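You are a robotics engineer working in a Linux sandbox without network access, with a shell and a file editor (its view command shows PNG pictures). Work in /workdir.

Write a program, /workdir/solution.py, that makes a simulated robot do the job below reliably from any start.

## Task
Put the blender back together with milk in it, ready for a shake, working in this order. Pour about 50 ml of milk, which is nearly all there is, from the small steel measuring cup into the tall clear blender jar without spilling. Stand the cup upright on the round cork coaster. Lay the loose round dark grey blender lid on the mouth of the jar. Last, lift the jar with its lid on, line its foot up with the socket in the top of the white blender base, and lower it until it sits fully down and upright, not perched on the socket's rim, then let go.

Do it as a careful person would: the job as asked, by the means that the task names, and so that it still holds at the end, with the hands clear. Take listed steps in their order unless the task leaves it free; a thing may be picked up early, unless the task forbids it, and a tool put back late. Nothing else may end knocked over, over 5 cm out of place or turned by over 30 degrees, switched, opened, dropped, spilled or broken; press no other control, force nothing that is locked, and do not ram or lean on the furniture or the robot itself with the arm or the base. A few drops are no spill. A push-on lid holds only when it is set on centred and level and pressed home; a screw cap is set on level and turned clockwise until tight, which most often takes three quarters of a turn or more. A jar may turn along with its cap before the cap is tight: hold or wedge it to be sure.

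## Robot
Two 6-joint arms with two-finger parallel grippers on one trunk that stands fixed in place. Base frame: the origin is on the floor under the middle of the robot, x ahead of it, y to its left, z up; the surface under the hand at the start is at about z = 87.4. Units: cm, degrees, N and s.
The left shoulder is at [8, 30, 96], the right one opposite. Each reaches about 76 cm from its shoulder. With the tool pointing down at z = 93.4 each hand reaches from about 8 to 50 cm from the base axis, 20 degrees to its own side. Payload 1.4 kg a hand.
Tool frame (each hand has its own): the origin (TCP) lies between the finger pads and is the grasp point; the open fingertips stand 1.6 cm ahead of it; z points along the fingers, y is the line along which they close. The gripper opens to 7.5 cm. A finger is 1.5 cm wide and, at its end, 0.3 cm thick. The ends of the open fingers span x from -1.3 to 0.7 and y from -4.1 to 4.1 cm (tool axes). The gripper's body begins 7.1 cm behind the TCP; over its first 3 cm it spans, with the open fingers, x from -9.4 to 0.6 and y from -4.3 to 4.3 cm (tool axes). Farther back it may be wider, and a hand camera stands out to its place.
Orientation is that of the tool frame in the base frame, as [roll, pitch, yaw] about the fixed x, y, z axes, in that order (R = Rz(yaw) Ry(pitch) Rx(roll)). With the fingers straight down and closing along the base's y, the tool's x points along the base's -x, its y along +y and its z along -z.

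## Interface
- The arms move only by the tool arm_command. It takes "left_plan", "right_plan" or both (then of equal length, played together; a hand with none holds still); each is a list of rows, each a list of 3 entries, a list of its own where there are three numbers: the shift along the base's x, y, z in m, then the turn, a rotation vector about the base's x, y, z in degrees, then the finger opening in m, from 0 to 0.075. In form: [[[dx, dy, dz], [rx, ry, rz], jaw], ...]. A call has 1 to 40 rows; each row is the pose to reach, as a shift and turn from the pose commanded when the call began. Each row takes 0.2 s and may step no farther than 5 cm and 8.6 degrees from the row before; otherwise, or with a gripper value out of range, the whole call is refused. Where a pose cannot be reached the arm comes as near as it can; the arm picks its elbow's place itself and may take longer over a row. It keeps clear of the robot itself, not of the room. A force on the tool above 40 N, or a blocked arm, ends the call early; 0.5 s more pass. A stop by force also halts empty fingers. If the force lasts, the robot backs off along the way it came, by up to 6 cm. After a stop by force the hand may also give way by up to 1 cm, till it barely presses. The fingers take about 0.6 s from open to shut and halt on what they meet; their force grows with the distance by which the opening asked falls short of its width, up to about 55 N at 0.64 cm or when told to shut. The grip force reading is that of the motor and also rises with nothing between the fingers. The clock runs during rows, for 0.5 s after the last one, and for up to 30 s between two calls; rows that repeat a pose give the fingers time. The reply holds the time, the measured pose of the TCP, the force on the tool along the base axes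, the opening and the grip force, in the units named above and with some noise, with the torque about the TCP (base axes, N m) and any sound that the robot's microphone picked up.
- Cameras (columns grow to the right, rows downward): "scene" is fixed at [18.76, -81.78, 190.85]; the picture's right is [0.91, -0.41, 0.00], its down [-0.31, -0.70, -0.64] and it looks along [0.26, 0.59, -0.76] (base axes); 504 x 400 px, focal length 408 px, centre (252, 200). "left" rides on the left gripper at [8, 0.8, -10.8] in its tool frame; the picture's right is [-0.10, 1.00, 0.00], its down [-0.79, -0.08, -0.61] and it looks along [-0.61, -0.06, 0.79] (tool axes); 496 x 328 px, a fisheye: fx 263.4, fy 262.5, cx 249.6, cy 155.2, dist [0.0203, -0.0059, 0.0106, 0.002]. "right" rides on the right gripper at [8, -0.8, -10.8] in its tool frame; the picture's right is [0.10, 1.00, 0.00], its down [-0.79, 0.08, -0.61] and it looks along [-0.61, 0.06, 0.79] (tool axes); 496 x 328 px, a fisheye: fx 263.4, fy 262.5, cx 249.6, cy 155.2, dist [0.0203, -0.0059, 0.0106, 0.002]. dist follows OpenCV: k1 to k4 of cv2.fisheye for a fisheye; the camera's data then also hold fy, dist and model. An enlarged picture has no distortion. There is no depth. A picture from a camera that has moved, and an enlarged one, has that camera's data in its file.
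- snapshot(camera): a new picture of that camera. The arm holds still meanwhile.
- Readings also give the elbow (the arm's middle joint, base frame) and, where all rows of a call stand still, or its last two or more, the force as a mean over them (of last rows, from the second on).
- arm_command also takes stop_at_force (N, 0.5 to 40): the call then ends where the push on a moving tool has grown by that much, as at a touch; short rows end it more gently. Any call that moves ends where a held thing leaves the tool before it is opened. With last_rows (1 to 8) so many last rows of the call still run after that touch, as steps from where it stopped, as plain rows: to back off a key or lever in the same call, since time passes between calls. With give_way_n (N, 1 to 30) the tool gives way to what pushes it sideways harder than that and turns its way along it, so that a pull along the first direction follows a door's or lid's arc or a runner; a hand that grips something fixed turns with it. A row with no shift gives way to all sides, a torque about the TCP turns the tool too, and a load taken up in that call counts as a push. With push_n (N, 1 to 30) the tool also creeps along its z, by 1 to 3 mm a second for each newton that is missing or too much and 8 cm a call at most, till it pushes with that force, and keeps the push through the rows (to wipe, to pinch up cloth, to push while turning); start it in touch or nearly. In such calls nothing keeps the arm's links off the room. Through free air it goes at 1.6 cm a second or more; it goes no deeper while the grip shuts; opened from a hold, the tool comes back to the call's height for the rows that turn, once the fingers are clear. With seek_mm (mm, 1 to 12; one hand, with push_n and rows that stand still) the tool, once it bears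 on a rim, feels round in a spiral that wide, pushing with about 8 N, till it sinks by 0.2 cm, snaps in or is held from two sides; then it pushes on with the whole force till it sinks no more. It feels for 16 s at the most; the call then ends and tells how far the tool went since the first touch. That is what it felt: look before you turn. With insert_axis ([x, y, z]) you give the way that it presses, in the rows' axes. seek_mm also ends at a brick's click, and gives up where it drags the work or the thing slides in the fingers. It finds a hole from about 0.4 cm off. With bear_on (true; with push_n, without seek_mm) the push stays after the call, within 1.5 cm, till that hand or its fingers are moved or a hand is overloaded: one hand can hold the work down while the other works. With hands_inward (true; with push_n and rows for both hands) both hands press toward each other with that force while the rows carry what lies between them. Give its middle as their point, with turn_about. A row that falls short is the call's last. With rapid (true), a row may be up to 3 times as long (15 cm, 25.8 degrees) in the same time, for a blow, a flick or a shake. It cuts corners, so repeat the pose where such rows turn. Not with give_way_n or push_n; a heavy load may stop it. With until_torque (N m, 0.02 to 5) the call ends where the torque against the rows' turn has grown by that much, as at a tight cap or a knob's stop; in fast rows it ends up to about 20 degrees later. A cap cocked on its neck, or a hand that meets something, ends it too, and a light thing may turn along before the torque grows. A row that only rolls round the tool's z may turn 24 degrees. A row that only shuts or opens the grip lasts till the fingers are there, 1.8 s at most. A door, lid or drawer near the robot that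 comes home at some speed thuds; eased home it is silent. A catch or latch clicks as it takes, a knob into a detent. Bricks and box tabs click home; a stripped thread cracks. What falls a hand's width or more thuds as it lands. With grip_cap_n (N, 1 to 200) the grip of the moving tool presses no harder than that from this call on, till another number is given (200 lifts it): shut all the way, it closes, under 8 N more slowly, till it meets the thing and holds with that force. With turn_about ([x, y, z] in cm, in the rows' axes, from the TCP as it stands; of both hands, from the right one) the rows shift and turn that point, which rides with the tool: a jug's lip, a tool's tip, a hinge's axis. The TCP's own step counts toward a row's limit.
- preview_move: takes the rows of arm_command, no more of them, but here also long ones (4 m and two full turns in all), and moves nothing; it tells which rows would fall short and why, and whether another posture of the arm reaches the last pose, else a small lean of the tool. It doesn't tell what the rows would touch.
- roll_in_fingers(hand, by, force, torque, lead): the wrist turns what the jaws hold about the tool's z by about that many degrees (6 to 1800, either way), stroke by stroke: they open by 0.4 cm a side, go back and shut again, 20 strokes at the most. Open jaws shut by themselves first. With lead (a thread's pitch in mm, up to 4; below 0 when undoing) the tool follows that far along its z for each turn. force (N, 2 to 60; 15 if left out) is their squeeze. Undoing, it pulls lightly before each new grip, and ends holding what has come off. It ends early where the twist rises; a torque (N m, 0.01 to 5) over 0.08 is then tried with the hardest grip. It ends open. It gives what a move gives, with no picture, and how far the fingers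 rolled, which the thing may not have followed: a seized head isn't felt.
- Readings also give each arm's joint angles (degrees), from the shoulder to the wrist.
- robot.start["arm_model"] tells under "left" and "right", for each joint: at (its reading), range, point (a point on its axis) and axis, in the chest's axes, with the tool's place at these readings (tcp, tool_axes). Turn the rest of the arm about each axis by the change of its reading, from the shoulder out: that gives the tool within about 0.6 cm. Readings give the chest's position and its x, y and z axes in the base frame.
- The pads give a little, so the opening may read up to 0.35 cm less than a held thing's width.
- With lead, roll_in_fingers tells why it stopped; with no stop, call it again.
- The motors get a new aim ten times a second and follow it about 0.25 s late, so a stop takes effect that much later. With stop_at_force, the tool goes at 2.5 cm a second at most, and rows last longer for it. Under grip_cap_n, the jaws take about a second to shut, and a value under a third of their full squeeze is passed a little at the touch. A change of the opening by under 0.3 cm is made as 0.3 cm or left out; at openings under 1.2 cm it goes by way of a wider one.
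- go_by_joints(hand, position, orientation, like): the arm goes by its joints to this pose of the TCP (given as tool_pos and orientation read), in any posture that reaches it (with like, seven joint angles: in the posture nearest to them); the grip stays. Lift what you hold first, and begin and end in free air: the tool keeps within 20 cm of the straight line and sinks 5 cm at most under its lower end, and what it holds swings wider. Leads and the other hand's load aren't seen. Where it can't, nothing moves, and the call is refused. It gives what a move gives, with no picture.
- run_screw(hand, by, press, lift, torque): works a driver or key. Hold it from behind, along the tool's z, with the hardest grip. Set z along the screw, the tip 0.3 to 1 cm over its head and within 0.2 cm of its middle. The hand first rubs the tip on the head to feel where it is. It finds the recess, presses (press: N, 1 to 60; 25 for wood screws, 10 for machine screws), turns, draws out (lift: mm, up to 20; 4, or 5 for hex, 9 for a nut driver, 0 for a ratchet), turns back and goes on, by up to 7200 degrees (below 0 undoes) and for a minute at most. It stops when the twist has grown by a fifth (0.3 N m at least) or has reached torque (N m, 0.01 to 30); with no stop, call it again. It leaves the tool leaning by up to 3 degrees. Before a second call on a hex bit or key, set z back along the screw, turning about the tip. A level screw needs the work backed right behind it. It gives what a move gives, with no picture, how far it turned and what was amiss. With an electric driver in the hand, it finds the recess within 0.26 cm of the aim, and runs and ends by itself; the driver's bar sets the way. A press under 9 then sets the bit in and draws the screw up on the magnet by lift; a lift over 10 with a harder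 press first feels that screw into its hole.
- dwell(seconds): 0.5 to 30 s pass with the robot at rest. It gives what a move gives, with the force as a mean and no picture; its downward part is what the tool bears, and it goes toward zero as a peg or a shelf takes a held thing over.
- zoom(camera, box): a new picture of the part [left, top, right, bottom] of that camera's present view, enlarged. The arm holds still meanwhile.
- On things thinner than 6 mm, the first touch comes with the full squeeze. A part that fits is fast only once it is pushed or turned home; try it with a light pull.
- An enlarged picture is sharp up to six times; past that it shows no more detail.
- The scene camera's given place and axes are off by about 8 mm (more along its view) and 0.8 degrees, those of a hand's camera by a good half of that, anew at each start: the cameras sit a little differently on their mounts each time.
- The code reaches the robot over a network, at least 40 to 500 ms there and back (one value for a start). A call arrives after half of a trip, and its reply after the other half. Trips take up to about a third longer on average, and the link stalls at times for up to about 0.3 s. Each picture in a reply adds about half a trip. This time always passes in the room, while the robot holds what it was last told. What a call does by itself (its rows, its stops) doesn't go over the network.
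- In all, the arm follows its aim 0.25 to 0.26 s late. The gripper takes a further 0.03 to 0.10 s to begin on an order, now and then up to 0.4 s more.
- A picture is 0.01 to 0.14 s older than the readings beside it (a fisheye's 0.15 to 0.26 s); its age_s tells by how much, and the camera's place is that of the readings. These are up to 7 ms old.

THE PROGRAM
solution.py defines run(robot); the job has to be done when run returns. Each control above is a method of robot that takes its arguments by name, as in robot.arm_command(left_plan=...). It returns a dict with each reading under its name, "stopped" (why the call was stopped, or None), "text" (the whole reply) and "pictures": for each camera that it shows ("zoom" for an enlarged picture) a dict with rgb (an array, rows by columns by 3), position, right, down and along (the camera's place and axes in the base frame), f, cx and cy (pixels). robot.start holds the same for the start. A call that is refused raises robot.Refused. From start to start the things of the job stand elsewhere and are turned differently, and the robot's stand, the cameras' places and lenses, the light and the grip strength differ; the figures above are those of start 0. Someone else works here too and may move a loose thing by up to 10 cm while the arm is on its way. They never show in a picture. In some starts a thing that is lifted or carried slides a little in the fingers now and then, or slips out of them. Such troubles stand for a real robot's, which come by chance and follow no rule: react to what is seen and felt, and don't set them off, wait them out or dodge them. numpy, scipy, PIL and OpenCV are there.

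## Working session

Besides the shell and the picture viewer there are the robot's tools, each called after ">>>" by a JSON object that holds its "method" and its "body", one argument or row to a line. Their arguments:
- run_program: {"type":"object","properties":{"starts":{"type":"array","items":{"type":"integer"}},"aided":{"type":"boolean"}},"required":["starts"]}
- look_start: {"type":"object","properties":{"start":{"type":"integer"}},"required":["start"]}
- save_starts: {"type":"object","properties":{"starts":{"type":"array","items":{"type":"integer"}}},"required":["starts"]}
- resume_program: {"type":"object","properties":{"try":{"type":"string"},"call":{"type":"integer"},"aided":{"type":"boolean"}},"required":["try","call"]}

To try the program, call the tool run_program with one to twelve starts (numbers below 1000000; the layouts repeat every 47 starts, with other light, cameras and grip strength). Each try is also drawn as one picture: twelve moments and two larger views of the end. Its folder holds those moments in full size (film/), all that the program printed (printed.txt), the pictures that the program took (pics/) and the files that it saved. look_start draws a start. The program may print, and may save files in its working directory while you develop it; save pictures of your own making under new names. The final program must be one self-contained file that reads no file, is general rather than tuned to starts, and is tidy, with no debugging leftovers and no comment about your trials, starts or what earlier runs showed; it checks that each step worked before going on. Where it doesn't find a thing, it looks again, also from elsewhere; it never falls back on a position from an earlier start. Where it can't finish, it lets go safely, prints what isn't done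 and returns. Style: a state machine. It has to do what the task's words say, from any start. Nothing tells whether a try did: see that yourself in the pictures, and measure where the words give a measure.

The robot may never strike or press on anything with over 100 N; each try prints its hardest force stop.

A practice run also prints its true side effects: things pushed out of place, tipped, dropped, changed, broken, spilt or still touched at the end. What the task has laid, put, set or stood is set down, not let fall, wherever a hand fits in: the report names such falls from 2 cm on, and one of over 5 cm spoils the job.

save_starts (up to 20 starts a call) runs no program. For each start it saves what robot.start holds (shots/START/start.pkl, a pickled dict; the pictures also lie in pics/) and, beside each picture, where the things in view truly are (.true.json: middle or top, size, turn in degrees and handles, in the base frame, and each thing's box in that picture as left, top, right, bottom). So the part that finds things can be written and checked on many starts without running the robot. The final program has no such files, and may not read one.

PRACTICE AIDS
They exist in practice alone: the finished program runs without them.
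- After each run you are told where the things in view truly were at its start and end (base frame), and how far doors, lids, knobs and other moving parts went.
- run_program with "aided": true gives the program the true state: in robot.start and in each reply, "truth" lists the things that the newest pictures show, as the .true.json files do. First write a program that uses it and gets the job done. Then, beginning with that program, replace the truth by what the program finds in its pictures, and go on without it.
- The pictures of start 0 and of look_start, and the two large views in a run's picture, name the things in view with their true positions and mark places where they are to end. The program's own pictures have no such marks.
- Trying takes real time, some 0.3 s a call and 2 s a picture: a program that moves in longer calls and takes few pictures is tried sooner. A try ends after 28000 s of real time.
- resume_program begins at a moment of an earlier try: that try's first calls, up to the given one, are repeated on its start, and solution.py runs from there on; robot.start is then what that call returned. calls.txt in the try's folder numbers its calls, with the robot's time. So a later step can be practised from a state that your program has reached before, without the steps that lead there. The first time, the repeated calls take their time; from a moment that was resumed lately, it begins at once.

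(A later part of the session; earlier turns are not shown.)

>>> {"method": "run_program", "body": {
  "starts": [507,509,502,511,514,515,516,517,518,519,520,521],
  "aided": true
}}

```text
start 507: the program ran to its end; ended at 1711 s after 1091 calls; force stops 0; side effects: none; picture: runs/064_start507/film.png
truly, at the start (base frame, cm): measuring cup middle [50.2, -24.1, 94.0], turned -19.0 degrees; blender jar middle [43.8, -3.7, 102.4], turned -91.0 degrees; cork coaster middle [46.7, 20.0, 91.6], turned 137.0 degrees; blender jar lid middle [50.0, -40.0, 93.5], turned -180.0 degrees; blender base jar seat top [76.5, -16.5, 104.9], turned -80.0 degrees; knotted salt sachet middle [47.5, 48.5, 95.5], turned 180.0 degrees; blender base dial middle [66.7, -18.2, 98.4], turned to 0.0 degrees (shut 0.0, open 140.0); kettle switch middle [69.4, -31.0, 95.2], turned to 0.0 degrees (shut 0.0, open 14.0); pot cupboard right door middle [39.9, 37.1, 48.7], turned to 0.0 degrees (shut 0.0, open 100.0); broccoli floret middle [68.2, 18.7, 105.2], turned -104.0 degrees; broccoli floret middle [68.3, 15.1, 101.3], turned -31.0 degrees; crumpled freezer bag middle [57.0, 64.0, 93.1], turned 180.0 degrees; breakfast top drawer middle [57.8, -1.7, 70.4], slid to 0.0 (shut 0.0, open 40.0); broccoli floret middle [71.4, 13.5, 96.0], turned -87.0 degrees
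truly, at the end (base frame, cm): measuring cup middle [44.1, 23.1, 94.5], turned 135.0 degrees; blender jar middle [74.1, -15.1, 115.9], turned -30.0 degrees; cork coaster middle [47.3, 20.5, 91.6], turned 138.0 degrees; blender jar lid middle [76.4, -16.4, 128.4], turned -142.0 degrees; aluminium dutch pot lid middle [-7.3, -66.5, 104.8], turned -155.0 degrees; aluminium dutch pot middle [-7.3, -66.5, 97.7], turned -155.0 degrees; knotted salt sachet middle [47.5, 48.5, 95.5], turned 180.0 degrees; coffee carafe middle [46.1, -76.3, 104.2], turned 138.0 degrees
truly, parts that move: blender base dial turns from 0 (shut) to 140 (open) degrees: 0 at the start, 0 to 0 on the way, 0 at the end; kettle switch turns from 0 (shut) to 14 (open) degrees: 0 at the start, 0 to 0 on the way, 0 at the end; pot cupboard right door turns from 0 (shut) to 100 (open) degrees: 0 at the start, 0 to 0 on the way, 0 at the end; breakfast top drawer slides from 0 (shut) to 400 (open) mm: 0 at the start, 0 to 0 on the way, 0 at the end; coffee maker brew button slides from 0 (shut) to 3 (open) mm: -0 at the start, -0 to -0 on the way, -0 at the end; kettle lid turns from 0 (shut) to 82 (open) degrees: -0 at the start, -0 to -0 on the way, -0 at the end; toaster cancel button slides from 0 (shut) to 2 (open) mm: -0 at the start, -0 to -0 on the way, -0 at the end; toaster browning dial turns from 0 (shut) to 250 (open) degrees: 100 at the start, 100 to 100 on the way, 100 at the end
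stand_cup: the cup stands off the middle of the coaster
About 52 of 70 ml are in the jar.
seat_jar: the closed jar has slid in the fingers
seat_jar: the closed jar has slid in the fingers
seat_jar: the closed jar has slid in the fingers
seat_jar: the closed jar has slid in the fingers
free_hand: the closed jar has slid in the fingers
seat_jar: the closed jar has slid in the fingers
seat_jar: the closed jar has slid in the fingers
seat_jar: the closed jar has slid in the fingers
take_jar: the closed jar has slid in the fingers
seat_jar: the closed jar has slid in the fingers
seat_jar: the closed jar has slid in the fingers
seat_jar: the closed jar has slid in the fingers
take_jar: the closed jar has slid in the fingers
seat_jar: the closed jar has slid in the fingers
seat_jar: the closed jar has slid in the fingers
seat_jar: the closed jar has slid in the fingers
take_jar: the closed jar has slid in the fingers
free_hand: the closed jar has slid in the fingers
free_hand: the closed jar has slid in the fingers
free_hand: the closed jar has slid in the fingers
The blender is ready.

start 509: the program ran to its end; ended at 785 s after 460 calls; force stops 0; side effects: none; picture: runs/064_start509/film.png
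truly, at the start (base frame, cm): measuring cup middle [47.9, -28.8, 94.0], turned -79.0 degrees; blender jar middle [49.3, -10.2, 102.4], turned 175.0 degrees; cork coaster middle [44.2, 8.1, 91.6], turned 16.0 degrees; blender jar lid middle [50.0, -50.0, 93.5], turned -180.0 degrees; blender base jar seat top [76.5, -26.5, 104.9], turned -80.0 degrees; knotted salt sachet middle [47.5, 38.5, 95.5], turned 180.0 degrees; crumpled freezer bag middle [57.0, 54.0, 93.1], turned 180.0 degrees; blender base dial middle [66.7, -28.2, 98.4], turned to 0.0 degrees (shut 0.0, open 140.0); breakfast top drawer middle [57.8, -11.7, 70.4], slid to 0.0 (shut 0.0, open 40.0); small cutting board middle [56.0, 58.5, 91.6], turned -180.0 degrees; kettle switch middle [69.4, -41.0, 95.2], turned to 0.0 degrees (shut 0.0, open 14.0); pot cupboard right door middle [39.9, 27.1, 48.7], turned to 0.0 degrees (shut 0.0, open 100.0)
truly, at the end (base frame, cm): measuring cup middle [40.0, 7.4, 94.5], turned -169.0 degrees; blender jar middle [74.8, -28.3, 115.9], turned 46.0 degrees; cork coaster middle [44.3, 8.2, 91.6], turned 16.0 degrees; blender jar lid middle [76.6, -26.4, 128.4], turned -179.0 degrees; blender base jar seat top [76.5, -26.5, 104.9], turned -80.0 degrees; knotted salt sachet middle [47.5, 38.5, 95.5], turned 180.0 degrees; aluminium dutch pot lid middle [-7.3, -76.5, 104.8], turned -155.0 degrees; aluminium dutch pot middle [-7.3, -76.5, 97.7], turned -155.0 degrees
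truly, parts that move: blender base dial turns from 0 (shut) to 140 (open) degrees: 0 at the start, 0 to 0 on the way, 0 at the end; breakfast top drawer slides from 0 (shut) to 400 (open) mm: 0 at the start, 0 to 0 on the way, 0 at the end; kettle switch turns from 0 (shut) to 14 (open) degrees: 0 at the start, 0 to 0 on the way, 0 at the end; pot cupboard right door turns from 0 (shut) to 100 (open) degrees: 0 at the start, 0 to 0 on the way, 0 at the end; kettle lid turns from 0 (shut) to 82 (open) degrees: -0 at the start, -0 to -0 on the way, -0 at the end; coffee maker brew button slides from 0 (shut) to 3 (open) mm: -0 at the start, -0 to -0 on the way, -0 at the end; toaster cancel button slides from 0 (shut) to 2 (open) mm: -0 at the start, -0 to -0 on the way, -0 at the end; toaster browning dial turns from 0 (shut) to 250 (open) degrees: 100 at the start, 100 to 100 on the way, 100 at the end
calibrate: the jar has moved
About 47 of 64 ml are in the jar.
The blender is ready.

start 502: the program ran to its end; ended at 656 s after 438 calls; force stops 0; side effects: none; picture: runs/064_start502/film.png
truly, at the start (base frame, cm): measuring cup middle [47.8, -21.2, 94.0], turned -3.0 degrees; blender jar middle [47.4, -5.0, 102.4], turned -94.0 degrees; cork coaster middle [43.3, 23.0, 91.6], turned -94.0 degrees; blender jar lid middle [50.0, -40.0, 93.5], turned -180.0 degrees; blender base jar seat top [76.5, -16.5, 104.9], turned -80.0 degrees; knotted salt sachet middle [47.5, 48.5, 95.5], turned 180.0 degrees; blender base dial middle [66.7, -18.2, 98.4], turned to 0.0 degrees (shut 0.0, open 140.0); kettle switch middle [69.4, -31.0, 95.2], turned to 0.0 degrees (shut 0.0, open 14.0); pot cupboard right door middle [39.9, 37.1, 48.7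], turned to 0.0 degrees (shut 0.0, open 100.0); broccoli floret middle [68.2, 18.7, 105.2], turned -104.0 degrees; broccoli floret middle [68.3, 15.1, 101.3], turned -31.0 degrees; crumpled freezer bag middle [57.0, 64.0, 93.1], turned 180.0 degrees; breakfast top drawer middle [57.8, -1.7, 70.4], slid to 0.0 (shut 0.0, open 40.0); broccoli floret middle [71.4, 13.5, 96.0], turned -87.0 degrees
truly, at the end (base frame, cm): measuring cup middle [40.1, 20.2, 94.5], turned -135.0 degrees; blender jar middle [74.5, -14.7, 115.9], turned -45.0 degrees; cork coaster middle [43.4, 23.2, 91.6], turned -94.0 degrees; blender jar lid middle [76.4, -16.6, 128.4], turned -149.0 degrees; aluminium dutch pot lid middle [-7.3, -66.5, 104.8], turned -155.0 degrees; aluminium dutch pot middle [-7.3, -66.5, 97.7], turned -155.0 degrees; knotted salt sachet middle [47.5, 48.5, 95.5], turned 180.0 degrees; coffee maker brew button middle [41.0, -70.0, 118.6], slid to -0.0 (shut 0.0, open 0.3); coffee carafe middle [46.1, -76.3, 104.2], turned 138.0 degrees
truly, parts that move: blender base dial turns from 0 (shut) to 140 (open) degrees: 0 at the start, 0 to 0 on the way, 0 at the end; kettle switch turns from 0 (shut) to 14 (open) degrees: 0 at the start, 0 to 0 on the way, 0 at the end; pot cupboard right door turns from 0 (shut) to 100 (open) degrees: 0 at the start, 0 to 0 on the way, 0 at the end; breakfast top drawer slides from 0 (shut) to 400 (open) mm: 0 at the start, 0 to 0 on the way, 0 at the end; kettle lid turns from 0 (shut) to 82 (open) degrees: -0 at the start, -0 to -0 on the way, -0 at the end; toaster cancel button slides from 0 (shut) to 2 (open) mm: -0 at the start, -0 to -0 on the way, -0 at the end; toaster browning dial turns from 0 (shut) to 250 (open) degrees: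 100 at the start, 100 to 100 on the way, 100 at the end; coffee maker brew button slides from 0 (shut) to 3 (open) mm: -0 at the start, -0 to -0 on the way, -0 at the end
take_cup: the cup has slid in the fingers
About 52 of 67 ml are in the jar.
The blender is ready.

start 511: the program ran to its end; ended at 759 s after 428 calls; force stops 0; side effects: none; picture: runs/064_start511/film.png
truly, at the start (base frame, cm): measuring cup middle [46.7, -25.1, 94.0], turned -20.0 degrees; blender jar middle [49.6, -5.0, 102.4], turned 180.0 degrees; cork coaster middle [38.2, 23.2, 91.6], turned -119.0 degrees; blender jar lid middle [45.0, -45.0, 93.5], turned -180.0 degrees; blender base jar seat top [71.5, -21.5, 104.9], turned -80.0 degrees; knotted salt sachet middle [42.5, 43.5, 95.5], turned 180.0 degrees; broccoli floret middle [63.2, 13.7, 105.2], turned -104.0 degrees; crumpled freezer bag middle [52.0, 59.0, 93.1], turned 180.0 degrees; broccoli floret middle [63.3, 10.1, 101.3], turned -31.0 degrees; coffee carafe middle [41.1, -81.3, 104.2], turned 138.0 degrees; broccoli floret middle [69.1, 16.6, 102.7], turned 177.0 degrees; small cutting board middle [51.0, 63.5, 91.6], turned -180.0 degrees; broccoli floret middle [67.5, 11.4, 103.8], turned 90.0 degrees; broccoli floret middle [65.0, 5.7, 98.8], turned 165.0 degrees; broccoli floret middle [66.2, 6.6, 103.2], turned -129.0 degrees; kettle switch middle [64.4, -36.0, 95.2], turned to 0.0 degrees (shut 0.0, open 14.0)
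truly, at the end (base frame, cm): measuring cup middle [35.3, 20.7, 94.5], turned -135.0 degrees; blender jar middle [69.5, -23.3, 115.9], turned 45.0 degrees; cork coaster middle [38.3, 23.4, 91.6], turned -119.0 degrees; blender jar lid middle [71.4, -21.4, 128.4], turned -165.0 degrees; knotted salt sachet middle [42.5, 43.5, 95.5], turned 180.0 degrees; aluminium dutch pot lid middle [-12.3, -71.5, 104.8], turned -155.0 degrees; aluminium dutch pot middle [-12.3, -71.5, 97.7], turned -155.0 degrees; crumpled freezer bag middle [52.0, 59.0, 93.1], turned 180.0 degrees; coffee maker brew button middle [36.0, -75.0, 118.6], slid to -0.0 (shut 0.0, open 0.3); small cutting board middle [51.0, 63.5, 91.6], turned -180.0 degrees
truly, parts that move: kettle switch turns from 0 (shut) to 14 (open) degrees: 0 at the start, 0 to 0 on the way, 0 at the end; blender base dial turns from 0 (shut) to 140 (open) degrees: 0 at the start, 0 to 0 on the way, 0 at the end; coffee maker brew button slides from 0 (shut) to 3 (open) mm: -0 at the start, -0 to -0 on the way, -0 at the end; kettle lid turns from 0 (shut) to 82 (open) degrees: -0 at the start, -0 to -0 on the way, -0 at the end; toaster cancel button slides from 0 (shut) to 2 (open) mm: -0 at the start, -0 to -0 on the way, -0 at the end; toaster browning dial turns from 0 (shut) to 250 (open) degrees: 100 at the start, 100 to 100 on the way, 100 at the end; breakfast top drawer slides from 0 (shut) to 400 (open) mm: 0 at the start, 0 to 0 on the way, 0 at the end; toaster lever slides from 0 (shut) to 74 (open) mm: -0 at the start, -0 to -0 on the way, -0 at the end
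About 50 of 65 ml are in the jar.
place_jar: the jar has moved
The blender is ready.

start 514: the program ran to its end; ended at 599 s after 405 calls; force stops 0; side effects: none; picture: runs/064_start514/film.png
truly, at the start (base frame, cm): measuring cup middle [51.0, -21.2, 94.0], turned -126.0 degrees; blender jar middle [49.0, -2.5, 102.4], turned -178.0 degrees; cork coaster middle [49.6, 28.8, 91.6], turned -169.0 degrees; blender jar lid middle [50.0, -40.0, 93.5], turned -180.0 degrees; blender base jar seat top [76.5, -16.5, 104.9], turned -80.0 degrees; knotted salt sachet middle [47.5, 48.5, 95.5], turned 180.0 degrees; blender base dial middle [66.7, -18.2, 98.4], turned to 0.0 degrees (shut 0.0, open 140.0); kettle switch middle [69.4, -31.0, 95.2], turned to 0.0 degrees (shut 0.0, open 14.0); pot cupboard right door middle [39.9, 37.1, 48.7], turned to 0.0 degrees (shut 0.0, open 100.0); broccoli floret middle [70.2, 20.8, 100.8], turned -107.0 degrees; broccoli floret middle [68.2, 18.7, 105.2], turned -104.0 degrees; broccoli floret middle [68.3, 15.1, 101.3], turned -31.0 degrees; crumpled freezer bag middle [57.0, 64.0, 93.1], turned 180.0 degrees; breakfast top drawer middle [57.8, -1.7, 70.4], slid to 0.0 (shut 0.0, open 40.0); broccoli floret middle [71.4, 13.5, 96.0], turned -87.0 degrees
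truly, at the end (base frame, cm): measuring cup middle [47.6, 25.0, 94.5], turned -121.0 degrees; blender jar middle [74.2, -15.0, 115.9], turned -30.0 degrees; cork coaster middle [49.6, 28.8, 91.6], turned -169.0 degrees; blender jar lid middle [76.5, -16.4, 128.4], turned -73.0 degrees; blender base jar seat top [76.5, -16.5, 104.9], turned -80.0 degrees; aluminium dutch pot middle [-7.3, -66.5, 97.7], turned -155.0 degrees; aluminium dutch pot lid middle [-7.3, -66.5, 104.8], turned -155.0 degrees
truly, parts that move: blender base dial turns from 0 (shut) to 140 (open) degrees: 0 at the start, 0 to 0 on the way, 0 at the end; kettle switch turns from 0 (shut) to 14 (open) degrees: 0 at the start, 0 to 0 on the way, 0 at the end; pot cupboard right door turns from 0 (shut) to 100 (open) degrees: 0 at the start, 0 to 0 on the way, 0 at the end; breakfast top drawer slides from 0 (shut) to 400 (open) mm: 0 at the start, 0 to 0 on the way, 0 at the end; coffee maker brew button slides from 0 (shut) to 3 (open) mm: -0 at the start, -0 to -0 on the way, -0 at the end; kettle lid turns from 0 (shut) to 82 (open) degrees: -0 at the start, -0 to -0 on the way, -0 at the end; toaster cancel button slides from 0 (shut) to 2 (open) mm: -0 at the start, -0 to -0 on the way, -0 at the end; toaster browning dial turns from 0 (shut) to 250 (open) degrees: 100 at the start, 100 to 100 on the way, 100 at the end
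About 53 of 68 ml are in the jar.
The blender is ready.

start 515: the program ran to its end; ended at 580 s after 381 calls; force stops 0; side effects: none; picture: runs/064_start515/film.png
truly, at the start (base frame, cm): measuring cup middle [48.6, -15.6, 94.0], turned -172.0 degrees; blender jar middle [48.8, -0.5, 102.4], turned 172.0 degrees; cork coaster middle [51.9, 21.9, 91.6], turned -42.0 degrees; blender jar lid middle [50.0, -40.0, 93.5], turned -180.0 degrees; blender base jar seat top [76.5, -16.5, 104.9], turned -80.0 degrees; knotted salt sachet middle [47.5, 48.5, 95.5], turned 180.0 degrees; blender base dial middle [66.7, -18.2, 98.4], turned to 0.0 degrees (shut 0.0, open 140.0); kettle switch middle [69.4, -31.0, 95.2], turned to 0.0 degrees (shut 0.0, open 14.0); pot cupboard right door middle [39.9, 37.1, 48.7], turned to 0.0 degrees (shut 0.0, open 100.0); broccoli floret middle [68.2, 18.7, 105.2], turned -104.0 degrees; broccoli floret middle [68.3, 15.1, 101.3], turned -31.0 degrees; broccoli floret middle [70.7, 17.2, 97.1], turned 115.0 degrees; crumpled freezer bag middle [57.0, 64.0, 93.1], turned 180.0 degrees; breakfast top drawer middle [57.8, -1.7, 70.4], slid to 0.0 (shut 0.0, open 40.0); broccoli floret middle [71.4, 13.5, 96.0], turned -87.0 degrees
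truly, at the end (base frame, cm): measuring cup middle [48.1, 19.4, 94.5], turned -150.0 degrees; blender jar middle [74.5, -18.2, 115.9], turned 45.0 degrees; cork coaster middle [51.9, 21.9, 91.6], turned -42.0 degrees; blender jar lid middle [76.4, -16.4, 128.4], turned -180.0 degrees; aluminium dutch pot middle [-7.3, -66.5, 97.7], turned -155.0 degrees; aluminium dutch pot lid middle [-7.3, -66.5, 104.8], turned -155.0 degrees; knotted salt sachet middle [47.5, 48.5, 95.5], turned 180.0 degrees; coffee maker brew button middle [41.0, -70.0, 118.6], slid to -0.0 (shut 0.0, open 0.3)
truly, parts that move: blender base dial turns from 0 (shut) to 140 (open) degrees: 0 at the start, 0 to 0 on the way, 0 at the end; kettle switch turns from 0 (shut) to 14 (open) degrees: 0 at the start, 0 to 0 on the way, 0 at the end; pot cupboard right door turns from 0 (shut) to 100 (open) degrees: 0 at the start, 0 to 0 on the way, 0 at the end; breakfast top drawer slides from 0 (shut) to 400 (open) mm: 0 at the start, 0 to 0 on the way, 0 at the end; kettle lid turns from 0 (shut) to 82 (open) degrees: -0 at the start, -0 to -0 on the way, -0 at the end; toaster cancel button slides from 0 (shut) to 2 (open) mm: -0 at the start, -0 to -0 on the way, -0 at the end; toaster browning dial turns from 0 (shut) to 250 (open) degrees: 100 at the start, 100 to 100 on the way, 100 at the end; coffee maker brew button slides from 0 (shut) to 3 (open) mm: -0 at the start, -0 to -0 on the way, -0 at the end
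About 51 of 64 ml are in the jar.
The blender is ready.

start 516: the program ran to its end; ended at 591 s after 424 calls; force stops 0; side effects: none; picture: runs/064_start516/film.png
truly, at the start (base frame, cm): measuring cup middle [48.1, -30.7, 94.0], turned -11.0 degrees; blender jar middle [45.6, -6.7, 102.4], turned 7.0 degrees; cork coaster middle [52.0, 10.7, 91.6], turned 145.0 degrees; blender jar lid middle [50.0, -50.0, 93.5], turned -180.0 degrees; blender base jar seat top [76.5, -26.5, 104.9], turned -80.0 degrees; knotted salt sachet middle [47.5, 38.5, 95.5], turned 180.0 degrees; crumpled freezer bag middle [57.0, 54.0, 93.1], turned 180.0 degrees; coffee carafe middle [46.1, -86.3, 104.2], turned 138.0 degrees; aluminium dutch pot middle [-7.3, -76.5, 97.7], turned -155.0 degrees; small cutting board middle [56.0, 58.5, 91.6], turned -180.0 degrees; aluminium dutch pot lid middle [-7.3, -76.5, 104.8], turned -155.0 degrees; pot cupboard right door middle [39.9, 27.1, 48.7], turned to 0.0 degrees (shut 0.0, open 100.0); corner cupboard door middle [25.3, -69.9, 48.7], turned to 0.0 degrees (shut 0.0, open 100.0)
truly, at the end (base frame, cm): measuring cup middle [48.2, 8.9, 94.5], turned -151.0 degrees; blender jar middle [74.7, -28.2, 115.9], turned 45.0 degrees; cork coaster middle [52.1, 10.8, 91.6], turned 145.0 degrees; blender jar lid middle [76.6, -26.4, 128.4], turned -152.0 degrees; blender base jar seat top [76.5, -26.5, 104.9], turned -80.0 degrees; aluminium dutch pot lid middle [-7.3, -76.5, 104.8], turned -155.0 degrees; aluminium dutch pot middle [-7.3, -76.5, 97.7], turned -155.0 degrees
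truly, parts that move: pot cupboard right door turns from 0 (shut) to 100 (open) degrees: 0 at the start, 0 to 0 on the way, 0 at the end; corner cupboard door turns from 0 (shut) to 100 (open) degrees: 0 at the start, 0 to 0 on the way, 0 at the end; blender base dial turns from 0 (shut) to 140 (open) degrees: 0 at the start, 0 to 0 on the way, 0 at the end; kettle switch turns from 0 (shut) to 14 (open) degrees: 0 at the start, 0 to 0 on the way, 0 at the end; breakfast top drawer slides from 0 (shut) to 400 (open) mm: 0 at the start, 0 to 0 on the way, 0 at the end; kettle lid turns from 0 (shut) to 82 (open) degrees: -0 at the start, -0 to -0 on the way, -0 at the end; coffee maker brew button slides from 0 (shut) to 3 (open) mm: -0 at the start, -0 to -0 on the way, -0 at the end; toaster browning dial turns from 0 (shut) to 250 (open) degrees: 100 at the start, 100 to 100 on the way, 100 at the end
calibrate: the jar has moved
About 51 of 69 ml are in the jar.
The blender is ready.

start 517: the program ran to its end; ended at 616 s after 388 calls; force stops 0; side effects: none; picture: runs/064_start517/film.png
truly, at the start (base frame, cm): measuring cup middle [49.5, -33.8, 94.0], turned -173.0 degrees; blender jar middle [48.7, -6.2, 102.4], turned -117.0 degrees; cork coaster middle [45.2, 15.9, 91.6], turned -55.0 degrees; blender jar lid middle [50.0, -50.0, 93.5], turned -180.0 degrees; blender base jar seat top [76.5, -26.5, 104.9], turned -80.0 degrees; knotted salt sachet middle [47.5, 38.5, 95.5], turned 180.0 degrees; crumpled freezer bag middle [57.0, 54.0, 93.1], turned 180.0 degrees; coffee carafe middle [46.1, -86.3, 104.2], turned 138.0 degrees; small cutting board middle [56.0, 58.5, 91.6], turned -180.0 degrees; corner cupboard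 door middle [25.3, -69.9, 48.7], turned to 0.0 degrees (shut 0.0, open 100.0); pot cupboard right door middle [39.9, 27.1, 48.7], turned to 0.0 degrees (shut 0.0, open 100.0)
truly, at the end (base frame, cm): measuring cup middle [41.7, 14.2, 94.5], turned -149.0 degrees; blender jar middle [74.6, -24.5, 115.9], turned -44.0 degrees; cork coaster middle [45.3, 16.1, 91.6], turned -55.0 degrees; blender jar lid middle [76.5, -26.3, 128.4], turned -120.0 degrees; blender base jar seat top [76.5, -26.5, 104.9], turned -80.0 degrees; knotted salt sachet middle [47.5, 38.5, 95.5], turned 180.0 degrees; aluminium dutch pot middle [-7.3, -76.5, 97.7], turned -155.0 degrees; aluminium dutch pot lid middle [-7.3, -76.5, 104.8], turned -155.0 degrees
truly, parts that move: corner cupboard door turns from 0 (shut) to 100 (open) degrees: 0 at the start, 0 to 0 on the way, 0 at the end; pot cupboard right door turns from 0 (shut) to 100 (open) degrees: 0 at the start, 0 to 0 on the way, 0 at the end; blender base dial turns from 0 (shut) to 140 (open) degrees: 0 at the start, 0 to 0 on the way, 0 at the end; kettle switch turns from 0 (shut) to 14 (open) degrees: 0 at the start, 0 to 0 on the way, 0 at the end; kettle lid turns from 0 (shut) to 82 (open) degrees: -0 at the start, -0 to -0 on the way, -0 at the end; coffee maker brew button slides from 0 (shut) to 3 (open) mm: -0 at the start, -0 to -0 on the way, -0 at the end; toaster browning dial turns from 0 (shut) to 250 (open) degrees: 100 at the start, 100 to 100 on the way, 100 at the end; toaster lever slides from 0 (shut) to 74 (open) mm: -0 at the start, -0 to -0 on the way, -0 at the end
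About 50 of 67 ml are in the jar.
The blender is ready.

start 518: the program ran to its end; ended at 755 s after 416 calls; force stops 0; side effects: none; picture: runs/064_start518/film.png
truly, at the start (base frame, cm): measuring cup middle [50.4, -29.4, 94.0], turned -177.0 degrees; blender jar middle [54.6, -15.0, 102.4], turned 180.0 degrees; cork coaster middle [43.8, 11.4, 91.6], turned 110.0 degrees; blender jar lid middle [50.0, -55.0, 93.5], turned -180.0 degrees; blender base jar seat top [76.5, -31.5, 104.9], turned -80.0 degrees; knotted salt sachet middle [47.5, 33.5, 95.5], turned 180.0 degrees; crumpled freezer bag middle [57.0, 49.0, 93.1], turned 180.0 degrees; small cutting board middle [56.0, 53.5, 91.6], turned -180.0 degrees; breakfast top drawer middle [57.8, -16.7, 70.4], slid to 0.0 (shut 0.0, open 40.0); blender base dial middle [66.7, -33.2, 98.4], turned to 0.0 degrees (shut 0.0, open 140.0); pot cupboard right door middle [39.9, 22.1, 48.7], turned to 0.0 degrees (shut 0.0, open 100.0); kettle switch middle [69.4, -46.0, 95.2], turned to 0.0 degrees (shut 0.0, open 14.0)
truly, at the end (base frame, cm): measuring cup middle [39.7, 10.2, 94.5], turned -163.0 degrees; blender jar middle [74.1, -32.7, 115.9], turned 30.0 degrees; cork coaster middle [43.8, 11.4, 91.6], turned 110.0 degrees; blender jar lid middle [76.4, -31.4, 128.4], turned 163.0 degrees; blender base jar seat top [76.5, -31.5, 104.9], turned -80.0 degrees; knotted salt sachet middle [47.5, 33.5, 95.5], turned 180.0 degrees; aluminium dutch pot lid middle [-7.3, -81.5, 104.8], turned -155.0 degrees; aluminium dutch pot middle [-7.3, -81.5, 97.7], turned -155.0 degrees; small cutting board middle [56.0, 53.5, 91.6], turned -180.0 degrees; crumpled freezer bag middle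 [57.0, 49.0, 93.1], turned 180.0 degrees
truly, parts that move: breakfast top drawer slides from 0 (shut) to 400 (open) mm: 0 at the start, 0 to 0 on the way, 0 at the end; blender base dial turns from 0 (shut) to 140 (open) degrees: 0 at the start, 0 to 0 on the way, 0 at the end; pot cupboard right door turns from 0 (shut) to 100 (open) degrees: 0 at the start, 0 to 0 on the way, 0 at the end; kettle switch turns from 0 (shut) to 14 (open) degrees: 0 at the start, 0 to 0 on the way, 0 at the end; kettle lid turns from 0 (shut) to 82 (open) degrees: -0 at the start, -0 to -0 on the way, -0 at the end; toaster browning dial turns from 0 (shut) to 250 (open) degrees: 100 at the start, 100 to 100 on the way, 100 at the end; coffee maker brew button slides from 0 (shut) to 3 (open) mm: -0 at the start, -0 to -0 on the way, -0 at the end; toaster lever slides from 0 (shut) to 74 (open) mm: -0 at the start, -0 to -0 on the way, -0 at the end
calibrate: the coaster has moved
stand_cup: the cup has slid in the fingers
About 48 of 66 ml are in the jar.
The blender is ready.

start 519: the program ran to its end; ended at 550 s after 355 calls; force stops 0; side effects: none; picture: runs/064_start519/film.png
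truly, at the start (base frame, cm): measuring cup middle [43.0, -24.0, 94.0], turned 155.0 degrees; blender jar middle [51.0, -0.4, 102.4], turned 87.0 degrees; cork coaster middle [50.4, 17.3, 91.6], turned 156.0 degrees; blender jar lid middle [50.0, -40.0, 93.5], turned -180.0 degrees; blender base jar seat top [76.5, -16.5, 104.9], turned -80.0 degrees; knotted salt sachet middle [47.5, 48.5, 95.5], turned 180.0 degrees; blender base dial middle [66.7, -18.2, 98.4], turned to 0.0 degrees (shut 0.0, open 140.0); kettle switch middle [69.4, -31.0, 95.2], turned to 0.0 degrees (shut 0.0, open 14.0); pot cupboard right door middle [39.9, 37.1, 48.7], turned to 0.0 degrees (shut 0.0, open 100.0); broccoli floret middle [70.2, 20.8, 100.8], turned -107.0 degrees; broccoli floret middle [68.3, 15.1, 101.3], turned -31.0 degrees; broccoli floret middle [68.2, 18.7, 105.2], turned -104.0 degrees; crumpled freezer bag middle [57.0, 64.0, 93.1], turned 180.0 degrees; breakfast top drawer middle [57.8, -1.7, 70.4], slid to 0.0 (shut 0.0, open 40.0); broccoli floret middle [71.4, 13.5, 96.0], turned -87.0 degrees
truly, at the end (base frame, cm): measuring cup middle [46.4, 16.5, 94.5], turned -166.0 degrees; blender jar middle [74.5, -18.2, 115.9], turned 42.0 degrees; cork coaster middle [50.5, 17.4, 91.6], turned 156.0 degrees; blender jar lid middle [76.4, -16.5, 128.4], turned 165.0 degrees; aluminium dutch pot lid middle [-7.3, -66.5, 104.8], turned -155.0 degrees; aluminium dutch pot middle [-7.3, -66.5, 97.7], turned -155.0 degrees; coffee maker brew button middle [41.0, -70.0, 118.6], slid to -0.0 (shut 0.0, open 0.3)
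truly, parts that move: blender base dial turns from 0 (shut) to 140 (open) degrees: 0 at the start, 0 to 0 on the way, 0 at the end; kettle switch turns from 0 (shut) to 14 (open) degrees: 0 at the start, 0 to 0 on the way, 0 at the end; pot cupboard right door turns from 0 (shut) to 100 (open) degrees: 0 at the start, 0 to 0 on the way, 0 at the end; breakfast top drawer slides from 0 (shut) to 400 (open) mm: 0 at the start, 0 to 0 on the way, 0 at the end; kettle lid turns from 0 (shut) to 82 (open) degrees: -0 at the start, -0 to -0 on the way, -0 at the end; toaster cancel button slides from 0 (shut) to 2 (open) mm: -0 at the start, -0 to -0 on the way, -0 at the end; coffee maker brew button slides from 0 (shut) to 3 (open) mm: -0 at the start, -0 to -0 on the way, -0 at the end; toaster browning dial turns from 0 (shut) to 250 (open) degrees: 100 at the start, 100 to 100 on the way, 100 at the end
About 62 of 62 ml are in the jar.
The blender is ready.

start 520: the program ran to its end; ended at 761 s after 422 calls; force stops 0; side effects: none; picture: runs/064_start520/film.png
truly, at the start (base frame, cm): measuring cup middle [50.4, -25.2, 94.0], turned 1.0 degrees; blender jar middle [46.8, -2.9, 102.4], turned -39.0 degrees; cork coaster middle [53.5, 19.0, 91.6], turned 54.0 degrees; blender jar lid middle [50.0, -40.0, 93.5], turned -180.0 degrees; blender base jar seat top [76.5, -16.5, 104.9], turned -80.0 degrees; knotted salt sachet middle [47.5, 48.5, 95.5], turned 180.0 degrees; blender base dial middle [66.7, -18.2, 98.4], turned to 0.0 degrees (shut 0.0, open 140.0); kettle switch middle [69.4, -31.0, 95.2], turned to 0.0 degrees (shut 0.0, open 14.0); pot cupboard right door middle [39.9, 37.1, 48.7], turned to 0.0 degrees (shut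 0.0, open 100.0); broccoli floret middle [68.2, 18.7, 105.2], turned -104.0 degrees; broccoli floret middle [68.3, 15.1, 101.3], turned -31.0 degrees; broccoli floret middle [70.7, 17.2, 97.1], turned 115.0 degrees; crumpled freezer bag middle [57.0, 64.0, 93.1], turned 180.0 degrees; breakfast top drawer middle [57.8, -1.7, 70.4], slid to 0.0 (shut 0.0, open 40.0); broccoli floret middle [71.4, 13.5, 96.0], turned -87.0 degrees
truly, at the end (base frame, cm): measuring cup middle [49.6, 16.9, 94.5], turned -151.0 degrees; blender jar middle [74.5, -14.7, 115.9], turned -45.0 degrees; cork coaster middle [53.5, 19.0, 91.6], turned 54.0 degrees; blender jar lid middle [76.3, -16.5, 128.4], turned -150.0 degrees; aluminium dutch pot lid middle [-7.3, -66.5, 104.8], turned -155.0 degrees; aluminium dutch pot middle [-7.3, -66.5, 97.7], turned -155.0 degrees; knotted salt sachet middle [47.5, 48.5, 95.5], turned 180.0 degrees; coffee maker brew button middle [41.0, -70.0, 118.6], slid to -0.0 (shut 0.0, open 0.3); coffee carafe middle [46.1, -76.3, 104.2], turned 138.0 degrees
truly, parts that move: blender base dial turns from 0 (shut) to 140 (open) degrees: 0 at the start, 0 to 0 on the way, 0 at the end; kettle switch turns from 0 (shut) to 14 (open) degrees: 0 at the start, 0 to 0 on the way, 0 at the end; pot cupboard right door turns from 0 (shut) to 100 (open) degrees: 0 at the start, 0 to 0 on the way, 0 at the end; breakfast top drawer slides from 0 (shut) to 400 (open) mm: 0 at the start, 0 to 0 on the way, 0 at the end; coffee maker brew button slides from 0 (shut) to 3 (open) mm: -0 at the start, -0 to -0 on the way, -0 at the end; toaster cancel button slides from 0 (shut) to 2 (open) mm: -0 at the start, -0 to -0 on the way, -0 at the end; kettle lid turns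 from 0 (shut) to 82 (open) degrees: -0 at the start, -0 to -0 on the way, -0 at the end; toaster browning dial turns from 0 (shut) to 250 (open) degrees: 100 at the start, 100 to 100 on the way, 100 at the end
About 52 of 65 ml are in the jar.
The blender is ready.

start 521: the program ran to its end; ended at 595 s after 423 calls; force stops 0; side effects: none; picture: runs/064_start521/film.png
truly, at the start (base frame, cm): measuring cup middle [51.2, -21.0, 94.0], turned -3.0 degrees; blender jar middle [50.9, -1.4, 102.4], turned 88.0 degrees; cork coaster middle [49.8, 24.1, 91.6], turned 127.0 degrees; blender jar lid middle [50.0, -40.0, 93.5], turned -180.0 degrees; blender base jar seat top [76.5, -16.5, 104.9], turned -80.0 degrees; knotted salt sachet middle [47.5, 48.5, 95.5], turned 180.0 degrees; blender base dial middle [66.7, -18.2, 98.4], turned to 0.0 degrees (shut 0.0, open 140.0); kettle switch middle [69.4, -31.0, 95.2], turned to 0.0 degrees (shut 0.0, open 14.0); pot cupboard right door middle [39.9, 37.1, 48.7], turned to 0.0 degrees (shut 0.0, open 100.0); broccoli floret middle [68.2, 18.7, 105.2], turned -104.0 degrees; broccoli floret middle [70.2, 20.8, 100.8], turned -107.0 degrees; broccoli floret middle [68.3, 15.1, 101.3], turned -31.0 degrees; breakfast top drawer middle [57.8, -1.7, 70.4], slid to 0.0 (shut 0.0, open 40.0); crumpled freezer bag middle [57.0, 64.0, 93.1], turned 180.0 degrees; broccoli floret middle [71.4, 13.5, 96.0], turned -87.0 degrees; broccoli floret middle [70.0, 10.7, 98.8], turned 165.0 degrees
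truly, at the end (base frame, cm): measuring cup middle [46.2, 22.1, 94.5], turned -151.0 degrees; blender jar middle [75.0, -18.6, 115.9], turned 57.0 degrees; cork coaster middle [49.9, 24.3, 91.6], turned 127.0 degrees; blender jar lid middle [76.5, -16.4, 128.4], turned 165.0 degrees; aluminium dutch pot middle [-7.3, -66.5, 97.7], turned -155.0 degrees; aluminium dutch pot lid middle [-7.3, -66.5, 104.8], turned -155.0 degrees
truly, parts that move: blender base dial turns from 0 (shut) to 140 (open) degrees: 0 at the start, 0 to 0 on the way, 0 at the end; kettle switch turns from 0 (shut) to 14 (open) degrees: 0 at the start, 0 to 0 on the way, 0 at the end; pot cupboard right door turns from 0 (shut) to 100 (open) degrees: 0 at the start, 0 to 0 on the way, 0 at the end; breakfast top drawer slides from 0 (shut) to 400 (open) mm: 0 at the start, 0 to 0 on the way, 0 at the end; coffee maker brew button slides from 0 (shut) to 3 (open) mm: -0 at the start, -0 to -0 on the way, -0 at the end; kettle lid turns from 0 (shut) to 82 (open) degrees: -0 at the start, -0 to -0 on the way, -0 at the end; toaster browning dial turns from 0 (shut) to 250 (open) degrees: 100 at the start, 100 to 100 on the way, 100 at the end; toaster lever slides from 0 (shut) to 74 (open) mm: -0 at the start, -0 to -0 on the way, -0 at the end
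stand_cup: the cup has slid in the fingers
About 63 of 65 ml are in the jar.
The blender is ready.
```

```bash
cd /workdir/runs; for s in 519 521; do echo == $s; grep -n -E "milk|== (pour|stand_cup|check_milk)|plan cup|held cup" 064_start$s/log.txt | cut -c1-200 | head -32; done
```

```text
== 519
17: 159 #93 milk 61.5 [65.2, 60.6] L11
20: 159 #95 plan cup 0.5 right hdl58 None
23: 176 #107 held cup (48.10,-25.28,93.41 h156.0 t0.1) d [ 0.08 -0.04 -0.18] [ 0.2 -0.2  0. ] [0.68 0.28] w 1.77 F 55.7 TRUE [42.7, -24.1, 96.2] y155.0 t0 z93.6 L15
24: 179 #109 == pour real 387 cpu 64 pics 73
25: 179 #112 held cup (48.25,-25.07,93.97 h155.4 t0.7) d [ 0.01 -0.01  0.05] [ 0.3 -0.7 -0.8] [0.68 0.29] w 1.77 F 56.0 TRUE [42.9, -24.0, 96.7] y155.0 t0 z94.1 L16
26: 186 #116 held cup (46.73,-19.56,102.53 h177.5 t1.0) d [-0.13  0.18 -0.08] [-1.3  0.6 -0.2] [0.66 0.27] w 1.77 F 56.3 TRUE [41.0, -20.0, 105.3] y177.0 t1 z102.6 L17
27: 194 #120 held cup (46.07,-4.65,115.91 h-142.9 t1.5) d [ 0.08 -0.13  0.02] [-0.9 -0.1 -0.6] [0.67 0.25] w 1.77 F 56.5 TRUE [41.3, -7.8, 118.6] y-143.0 t1 z115.8 L18
28: 199 #124 held cup (48.26,6.41,114.86 h-136.9 t1.6) d [-0.    0.01 -0.05] [-0.1  0.3  0.1] [0.67 0.25] w 1.77 F 55.9 TRUE [44.0, 3.0, 117.7] y-137.0 t1 z114.9 L19
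29: 205 #128 held cup (46.94,8.73,117.01 h-135.0 t40.6) d [ 0.1  -0.1  -0.07] [-0.3 -0.5 -0.6] [0.66 0.3 ] w 1.77 F 56.6 TRUE [43.9, 4.1, 119.1] y-135.0 t42 z114.6 L20
30: 213 #131 held cup (46.77,8.19,119.02 h-135.2 t75.3) d [-0.1  -0.01  0.03] [ 0.7  0.4 -0.1] [0.52 0.23] w 1.73 F 55.9 TRUE [44.4, 2.9, 119.8] y-135.0 t76 z115.3 L21
31: 230 #136 == stand_cup real 591 cpu 76 pics 90
32: 230 #136 plan cup 0.2 right hdl58 None
33: 230 #139 held cup (48.50,6.83,114.28 h-134.7 t1.9) d [-0.09  0.15 -0.04] [-0.1  1.4  0.3] [0.63 0.25] w 1.73 F 56.0 TRUE [44.5, 3.3, 117.2] y-135.0 t2 z114.3 L22
34: 239 #143 held cup (47.72,15.46,105.26 h-151.2 t0.8) d [ 0.08 -0.08  0.23] [-1.  -1.7  0.8] [0.6  0.26] w 1.73 F 56.2 TRUE [42.9, 12.8, 107.8] y-152.0 t0 z105.2 L23
35: 244 #147 held cup (51.59,17.27,94.33 h-163.7 t3.7) d [ 0.2  -0.6  -0.05] [-2.6 -0.9 -0.1] [0.7  0.18] w 1.73 F 55.9 TRUE [46.4, 15.9, 97.1] y-164.0 t1 z94.3 L24
36: 244 #149 held cup (51.59,17.22,94.29 h-163.8 t4.1) d [ 0.01 -0.04 -0.04] [-0.4  0.1 -0.1] [0.69 0.18] w 1.73 F 55.9 TRUE [46.4, 15.9, 97.1] y-164.0 t1 z94.3 L25
37: 252 #154 held cup (51.19,18.45,94.67 h-164.5 t3.9) d [-0.08  0.53  0.28] [ 3.7 -0.3  0.6] [0.64 0.22] w 1.73 F 56.3 TRUE [46.1, 16.5, 97.1] y-165.0 t4 z94.2 L26
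41: 268 #166 == check_milk real 730 cpu 88 pics 106
43: 284 #176 milk 0.0 [7.8, -1.0] L30
== 521
17: 143 #92 milk 64.7 [69.1, 63.0] L11
20: 143 #94 plan cup 6.6 right rim45 (44.94,-18.05,91.40 h-105.0 t0.0)
23: 163 #111 held cup (48.14,-20.76,92.95 h-2.5 t1.3) d [ 0.12 -0.22 -0.03] [-0.8 -0.8  1.2] [0.7  0.46] w 0.55 F 51.0 TRUE [51.4, -21.1, 95.8] y-2.0 t1 z93.1 L15
24: 167 #117 held cup (48.07,-20.43,93.74 h-3.5 t0.4) d [ 0.03  0.05 -0.01] [-0.6 -0.1  0.2] [0.68 0.47] w 0.55 F 50.9 TRUE [51.2, -20.8, 96.7] y-3.0 t1 z94.0 L16
25: 181 #122 held cup (45.31,-18.14,93.97 h-104.8 t1.0) d [ 0.12 -0.13 -0.15] [ 0.4 -0.3 -0.2] [0.52 0.52] w 0.55 F 50.9 TRUE [43.3, -22.5, 96.8] y-104.0 t1 z94.1 L17
26: 181 #124 held cup (45.34,-18.12,93.96 h-105.8 t1.4) d [ 0.03  0.02 -0.01] [ 0.3 -0.3 -1. ] [0.51 0.5 ] w 0.55 F 50.9 TRUE [43.3, -22.5, 96.8] y-104.0 t1 z94.1 L18
32: 197 #136 plan cup 0.5 right hdl58 None
35: 221 #154 held cup (44.92,-18.05,93.41 h-104.7 t0.4) d [0.2  0.04 0.04] [ 0.3 -0.4 -0.9] [0.64 0.32] w 1.78 F 50.6 TRUE [42.9, -22.4, 96.2] y-103.0 t1 z93.6 L23
36: 225 #157 == pour real 503 cpu 76 pics 90
37: 225 #160 held cup (44.83,-18.22,93.59 h-103.6 t0.2) d [-0.1  -0.04 -0.05] [0.  0.1 0.2] [0.67 0.31] w 1.78 F 50.7 TRUE [42.9, -22.6, 96.5] y-103.0 t1 z93.8 L24
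38: 232 #164 held cup (44.57,-14.81,103.26 h-115.7 t0.6) d [ 0.1  -0.08  0.07] [-0.4 -0.7 -0.6] [0.68 0.28] w 1.78 F 51.2 TRUE [41.8, -18.9, 106.1] y-114.0 t1 z103.2 L25
39: 238 #168 held cup (45.17,-5.37,115.70 h-124.9 t0.5) d [-0.18  0.21 -0.04] [0.2 0.3 1.5] [0.7  0.17] w 1.78 F 50.7 TRUE [41.7, -9.2, 118.4] y-125.0 t1 z115.6 L26
40: 244 #172 held cup (47.71,5.70,115.05 h-132.8 t0.7) d [-0.16  0.22  0.05] [-0.  -0.4  1.4] [0.71 0.15] w 1.78 F 51.2 TRUE [43.9, 2.2, 117.6] y-134.0 t1 z114.8 L27
41: 249 #176 held cup (46.52,7.16,116.50 h-135.0 t40.7) d [-0.04  0.08 -0.22] [-0.6  1.   0.1] [0.67 0.16] w 1.78 F 51.0 TRUE [43.8, 2.7, 118.5] y-135.0 t41 z113.6 L28
42: 257 #179 held cup (46.41,6.51,118.39 h-136.3 t68.6) d [ 0.06 -0.47 -0.58] [-3.  -0.2 -1.3] [0.47 0.26] w 1.78 F 51.1 TRUE [44.1, 1.9, 119.6] y-135.0 t72 z115.0 L29
43: 274 #184 == stand_cup real 721 cpu 89 pics 107
44: 274 #184 plan cup 0.2 right hdl58 None
45: 274 #187 held cup (47.73,5.61,113.84 h-133.4 t4.8) d [-0.5  -0.02 -0.56] [-3.1  3.4  1.3] [0.64 0.18] w 1.74 F 51.1 TRUE [44.0, 2.4, 116.8] y-133.0 t6 z113.3 L30
46: 280 #191 held cup (46.12,11.93,114.88 h-131.8 t4.0) d [-0.22  0.13 -0.  ] [0.6 0.  1.5] [0.71 0.13] w 1.74 F 50.9 TRUE [42.6, 8.6, 117.8] y-133.0 t5 z114.5 L31
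47: 285 #195 held cup (48.05,18.25,104.01 h-133.1 t7.0) d [-0.15 -0.38 -0.3 ] [-1.7  2.8 -0.6] [0.71 0.21] w 1.74 F 51.2 TRUE [44.5, 15.0, 107.1] y-134.0 t9 z103.1 L32
50: 288 #197 == stand_cup real 783 cpu 97 pics 117
51: 288 #197 plan cup 0.2 right hdl65 None
52: 288 #200 held cup (47.91,18.22,103.93 h-133.4 t8.0) d [-0.14 -0.03 -0.09] [-0.5  0.8 -0.3] [0.7  0.21] w 1.74 F 51.8 TRUE [44.5, 15.0, 107.1] y-134.0 t9 z103.1 L33
53: 296 #204 held cup (50.44,23.81,93.92 h-150.1 t4.7) d [-0.19 -0.59 -0.38] [-3.7  1.5  0.3] [0.74 0.28] w 1.74 F 50.8 TRUE [46.1, 21.7, 96.8] y-150.0 t5 z93.4 L34
54: 296 #206 held cup (50.49,23.83,93.89 h-149.9 t5.0) d [ 0.05  0.01 -0.03] [-0.3  0.   0.2] [0.74 0.28] w 1.74 F 50.8 TRUE [46.1, 21.7, 96.8] y-150.0 t5 z93.4 L35
55: 302 #210 held cup (50.55,24.74,94.48 h-149.0 t1.2) d [-0.2   0.36  0.16] [ 0.9 -0.6  1.2] [0.66 0.24] w 1.74 F 51.0 TRUE [46.0, 22.2, 96.9] y-150.0 t2 z94.1 L36
59: 318 #224 == check_milk real 892 cpu 106 pics 130
61: 333 #234 milk 1.3 [-1.0, 1.5] L40
```

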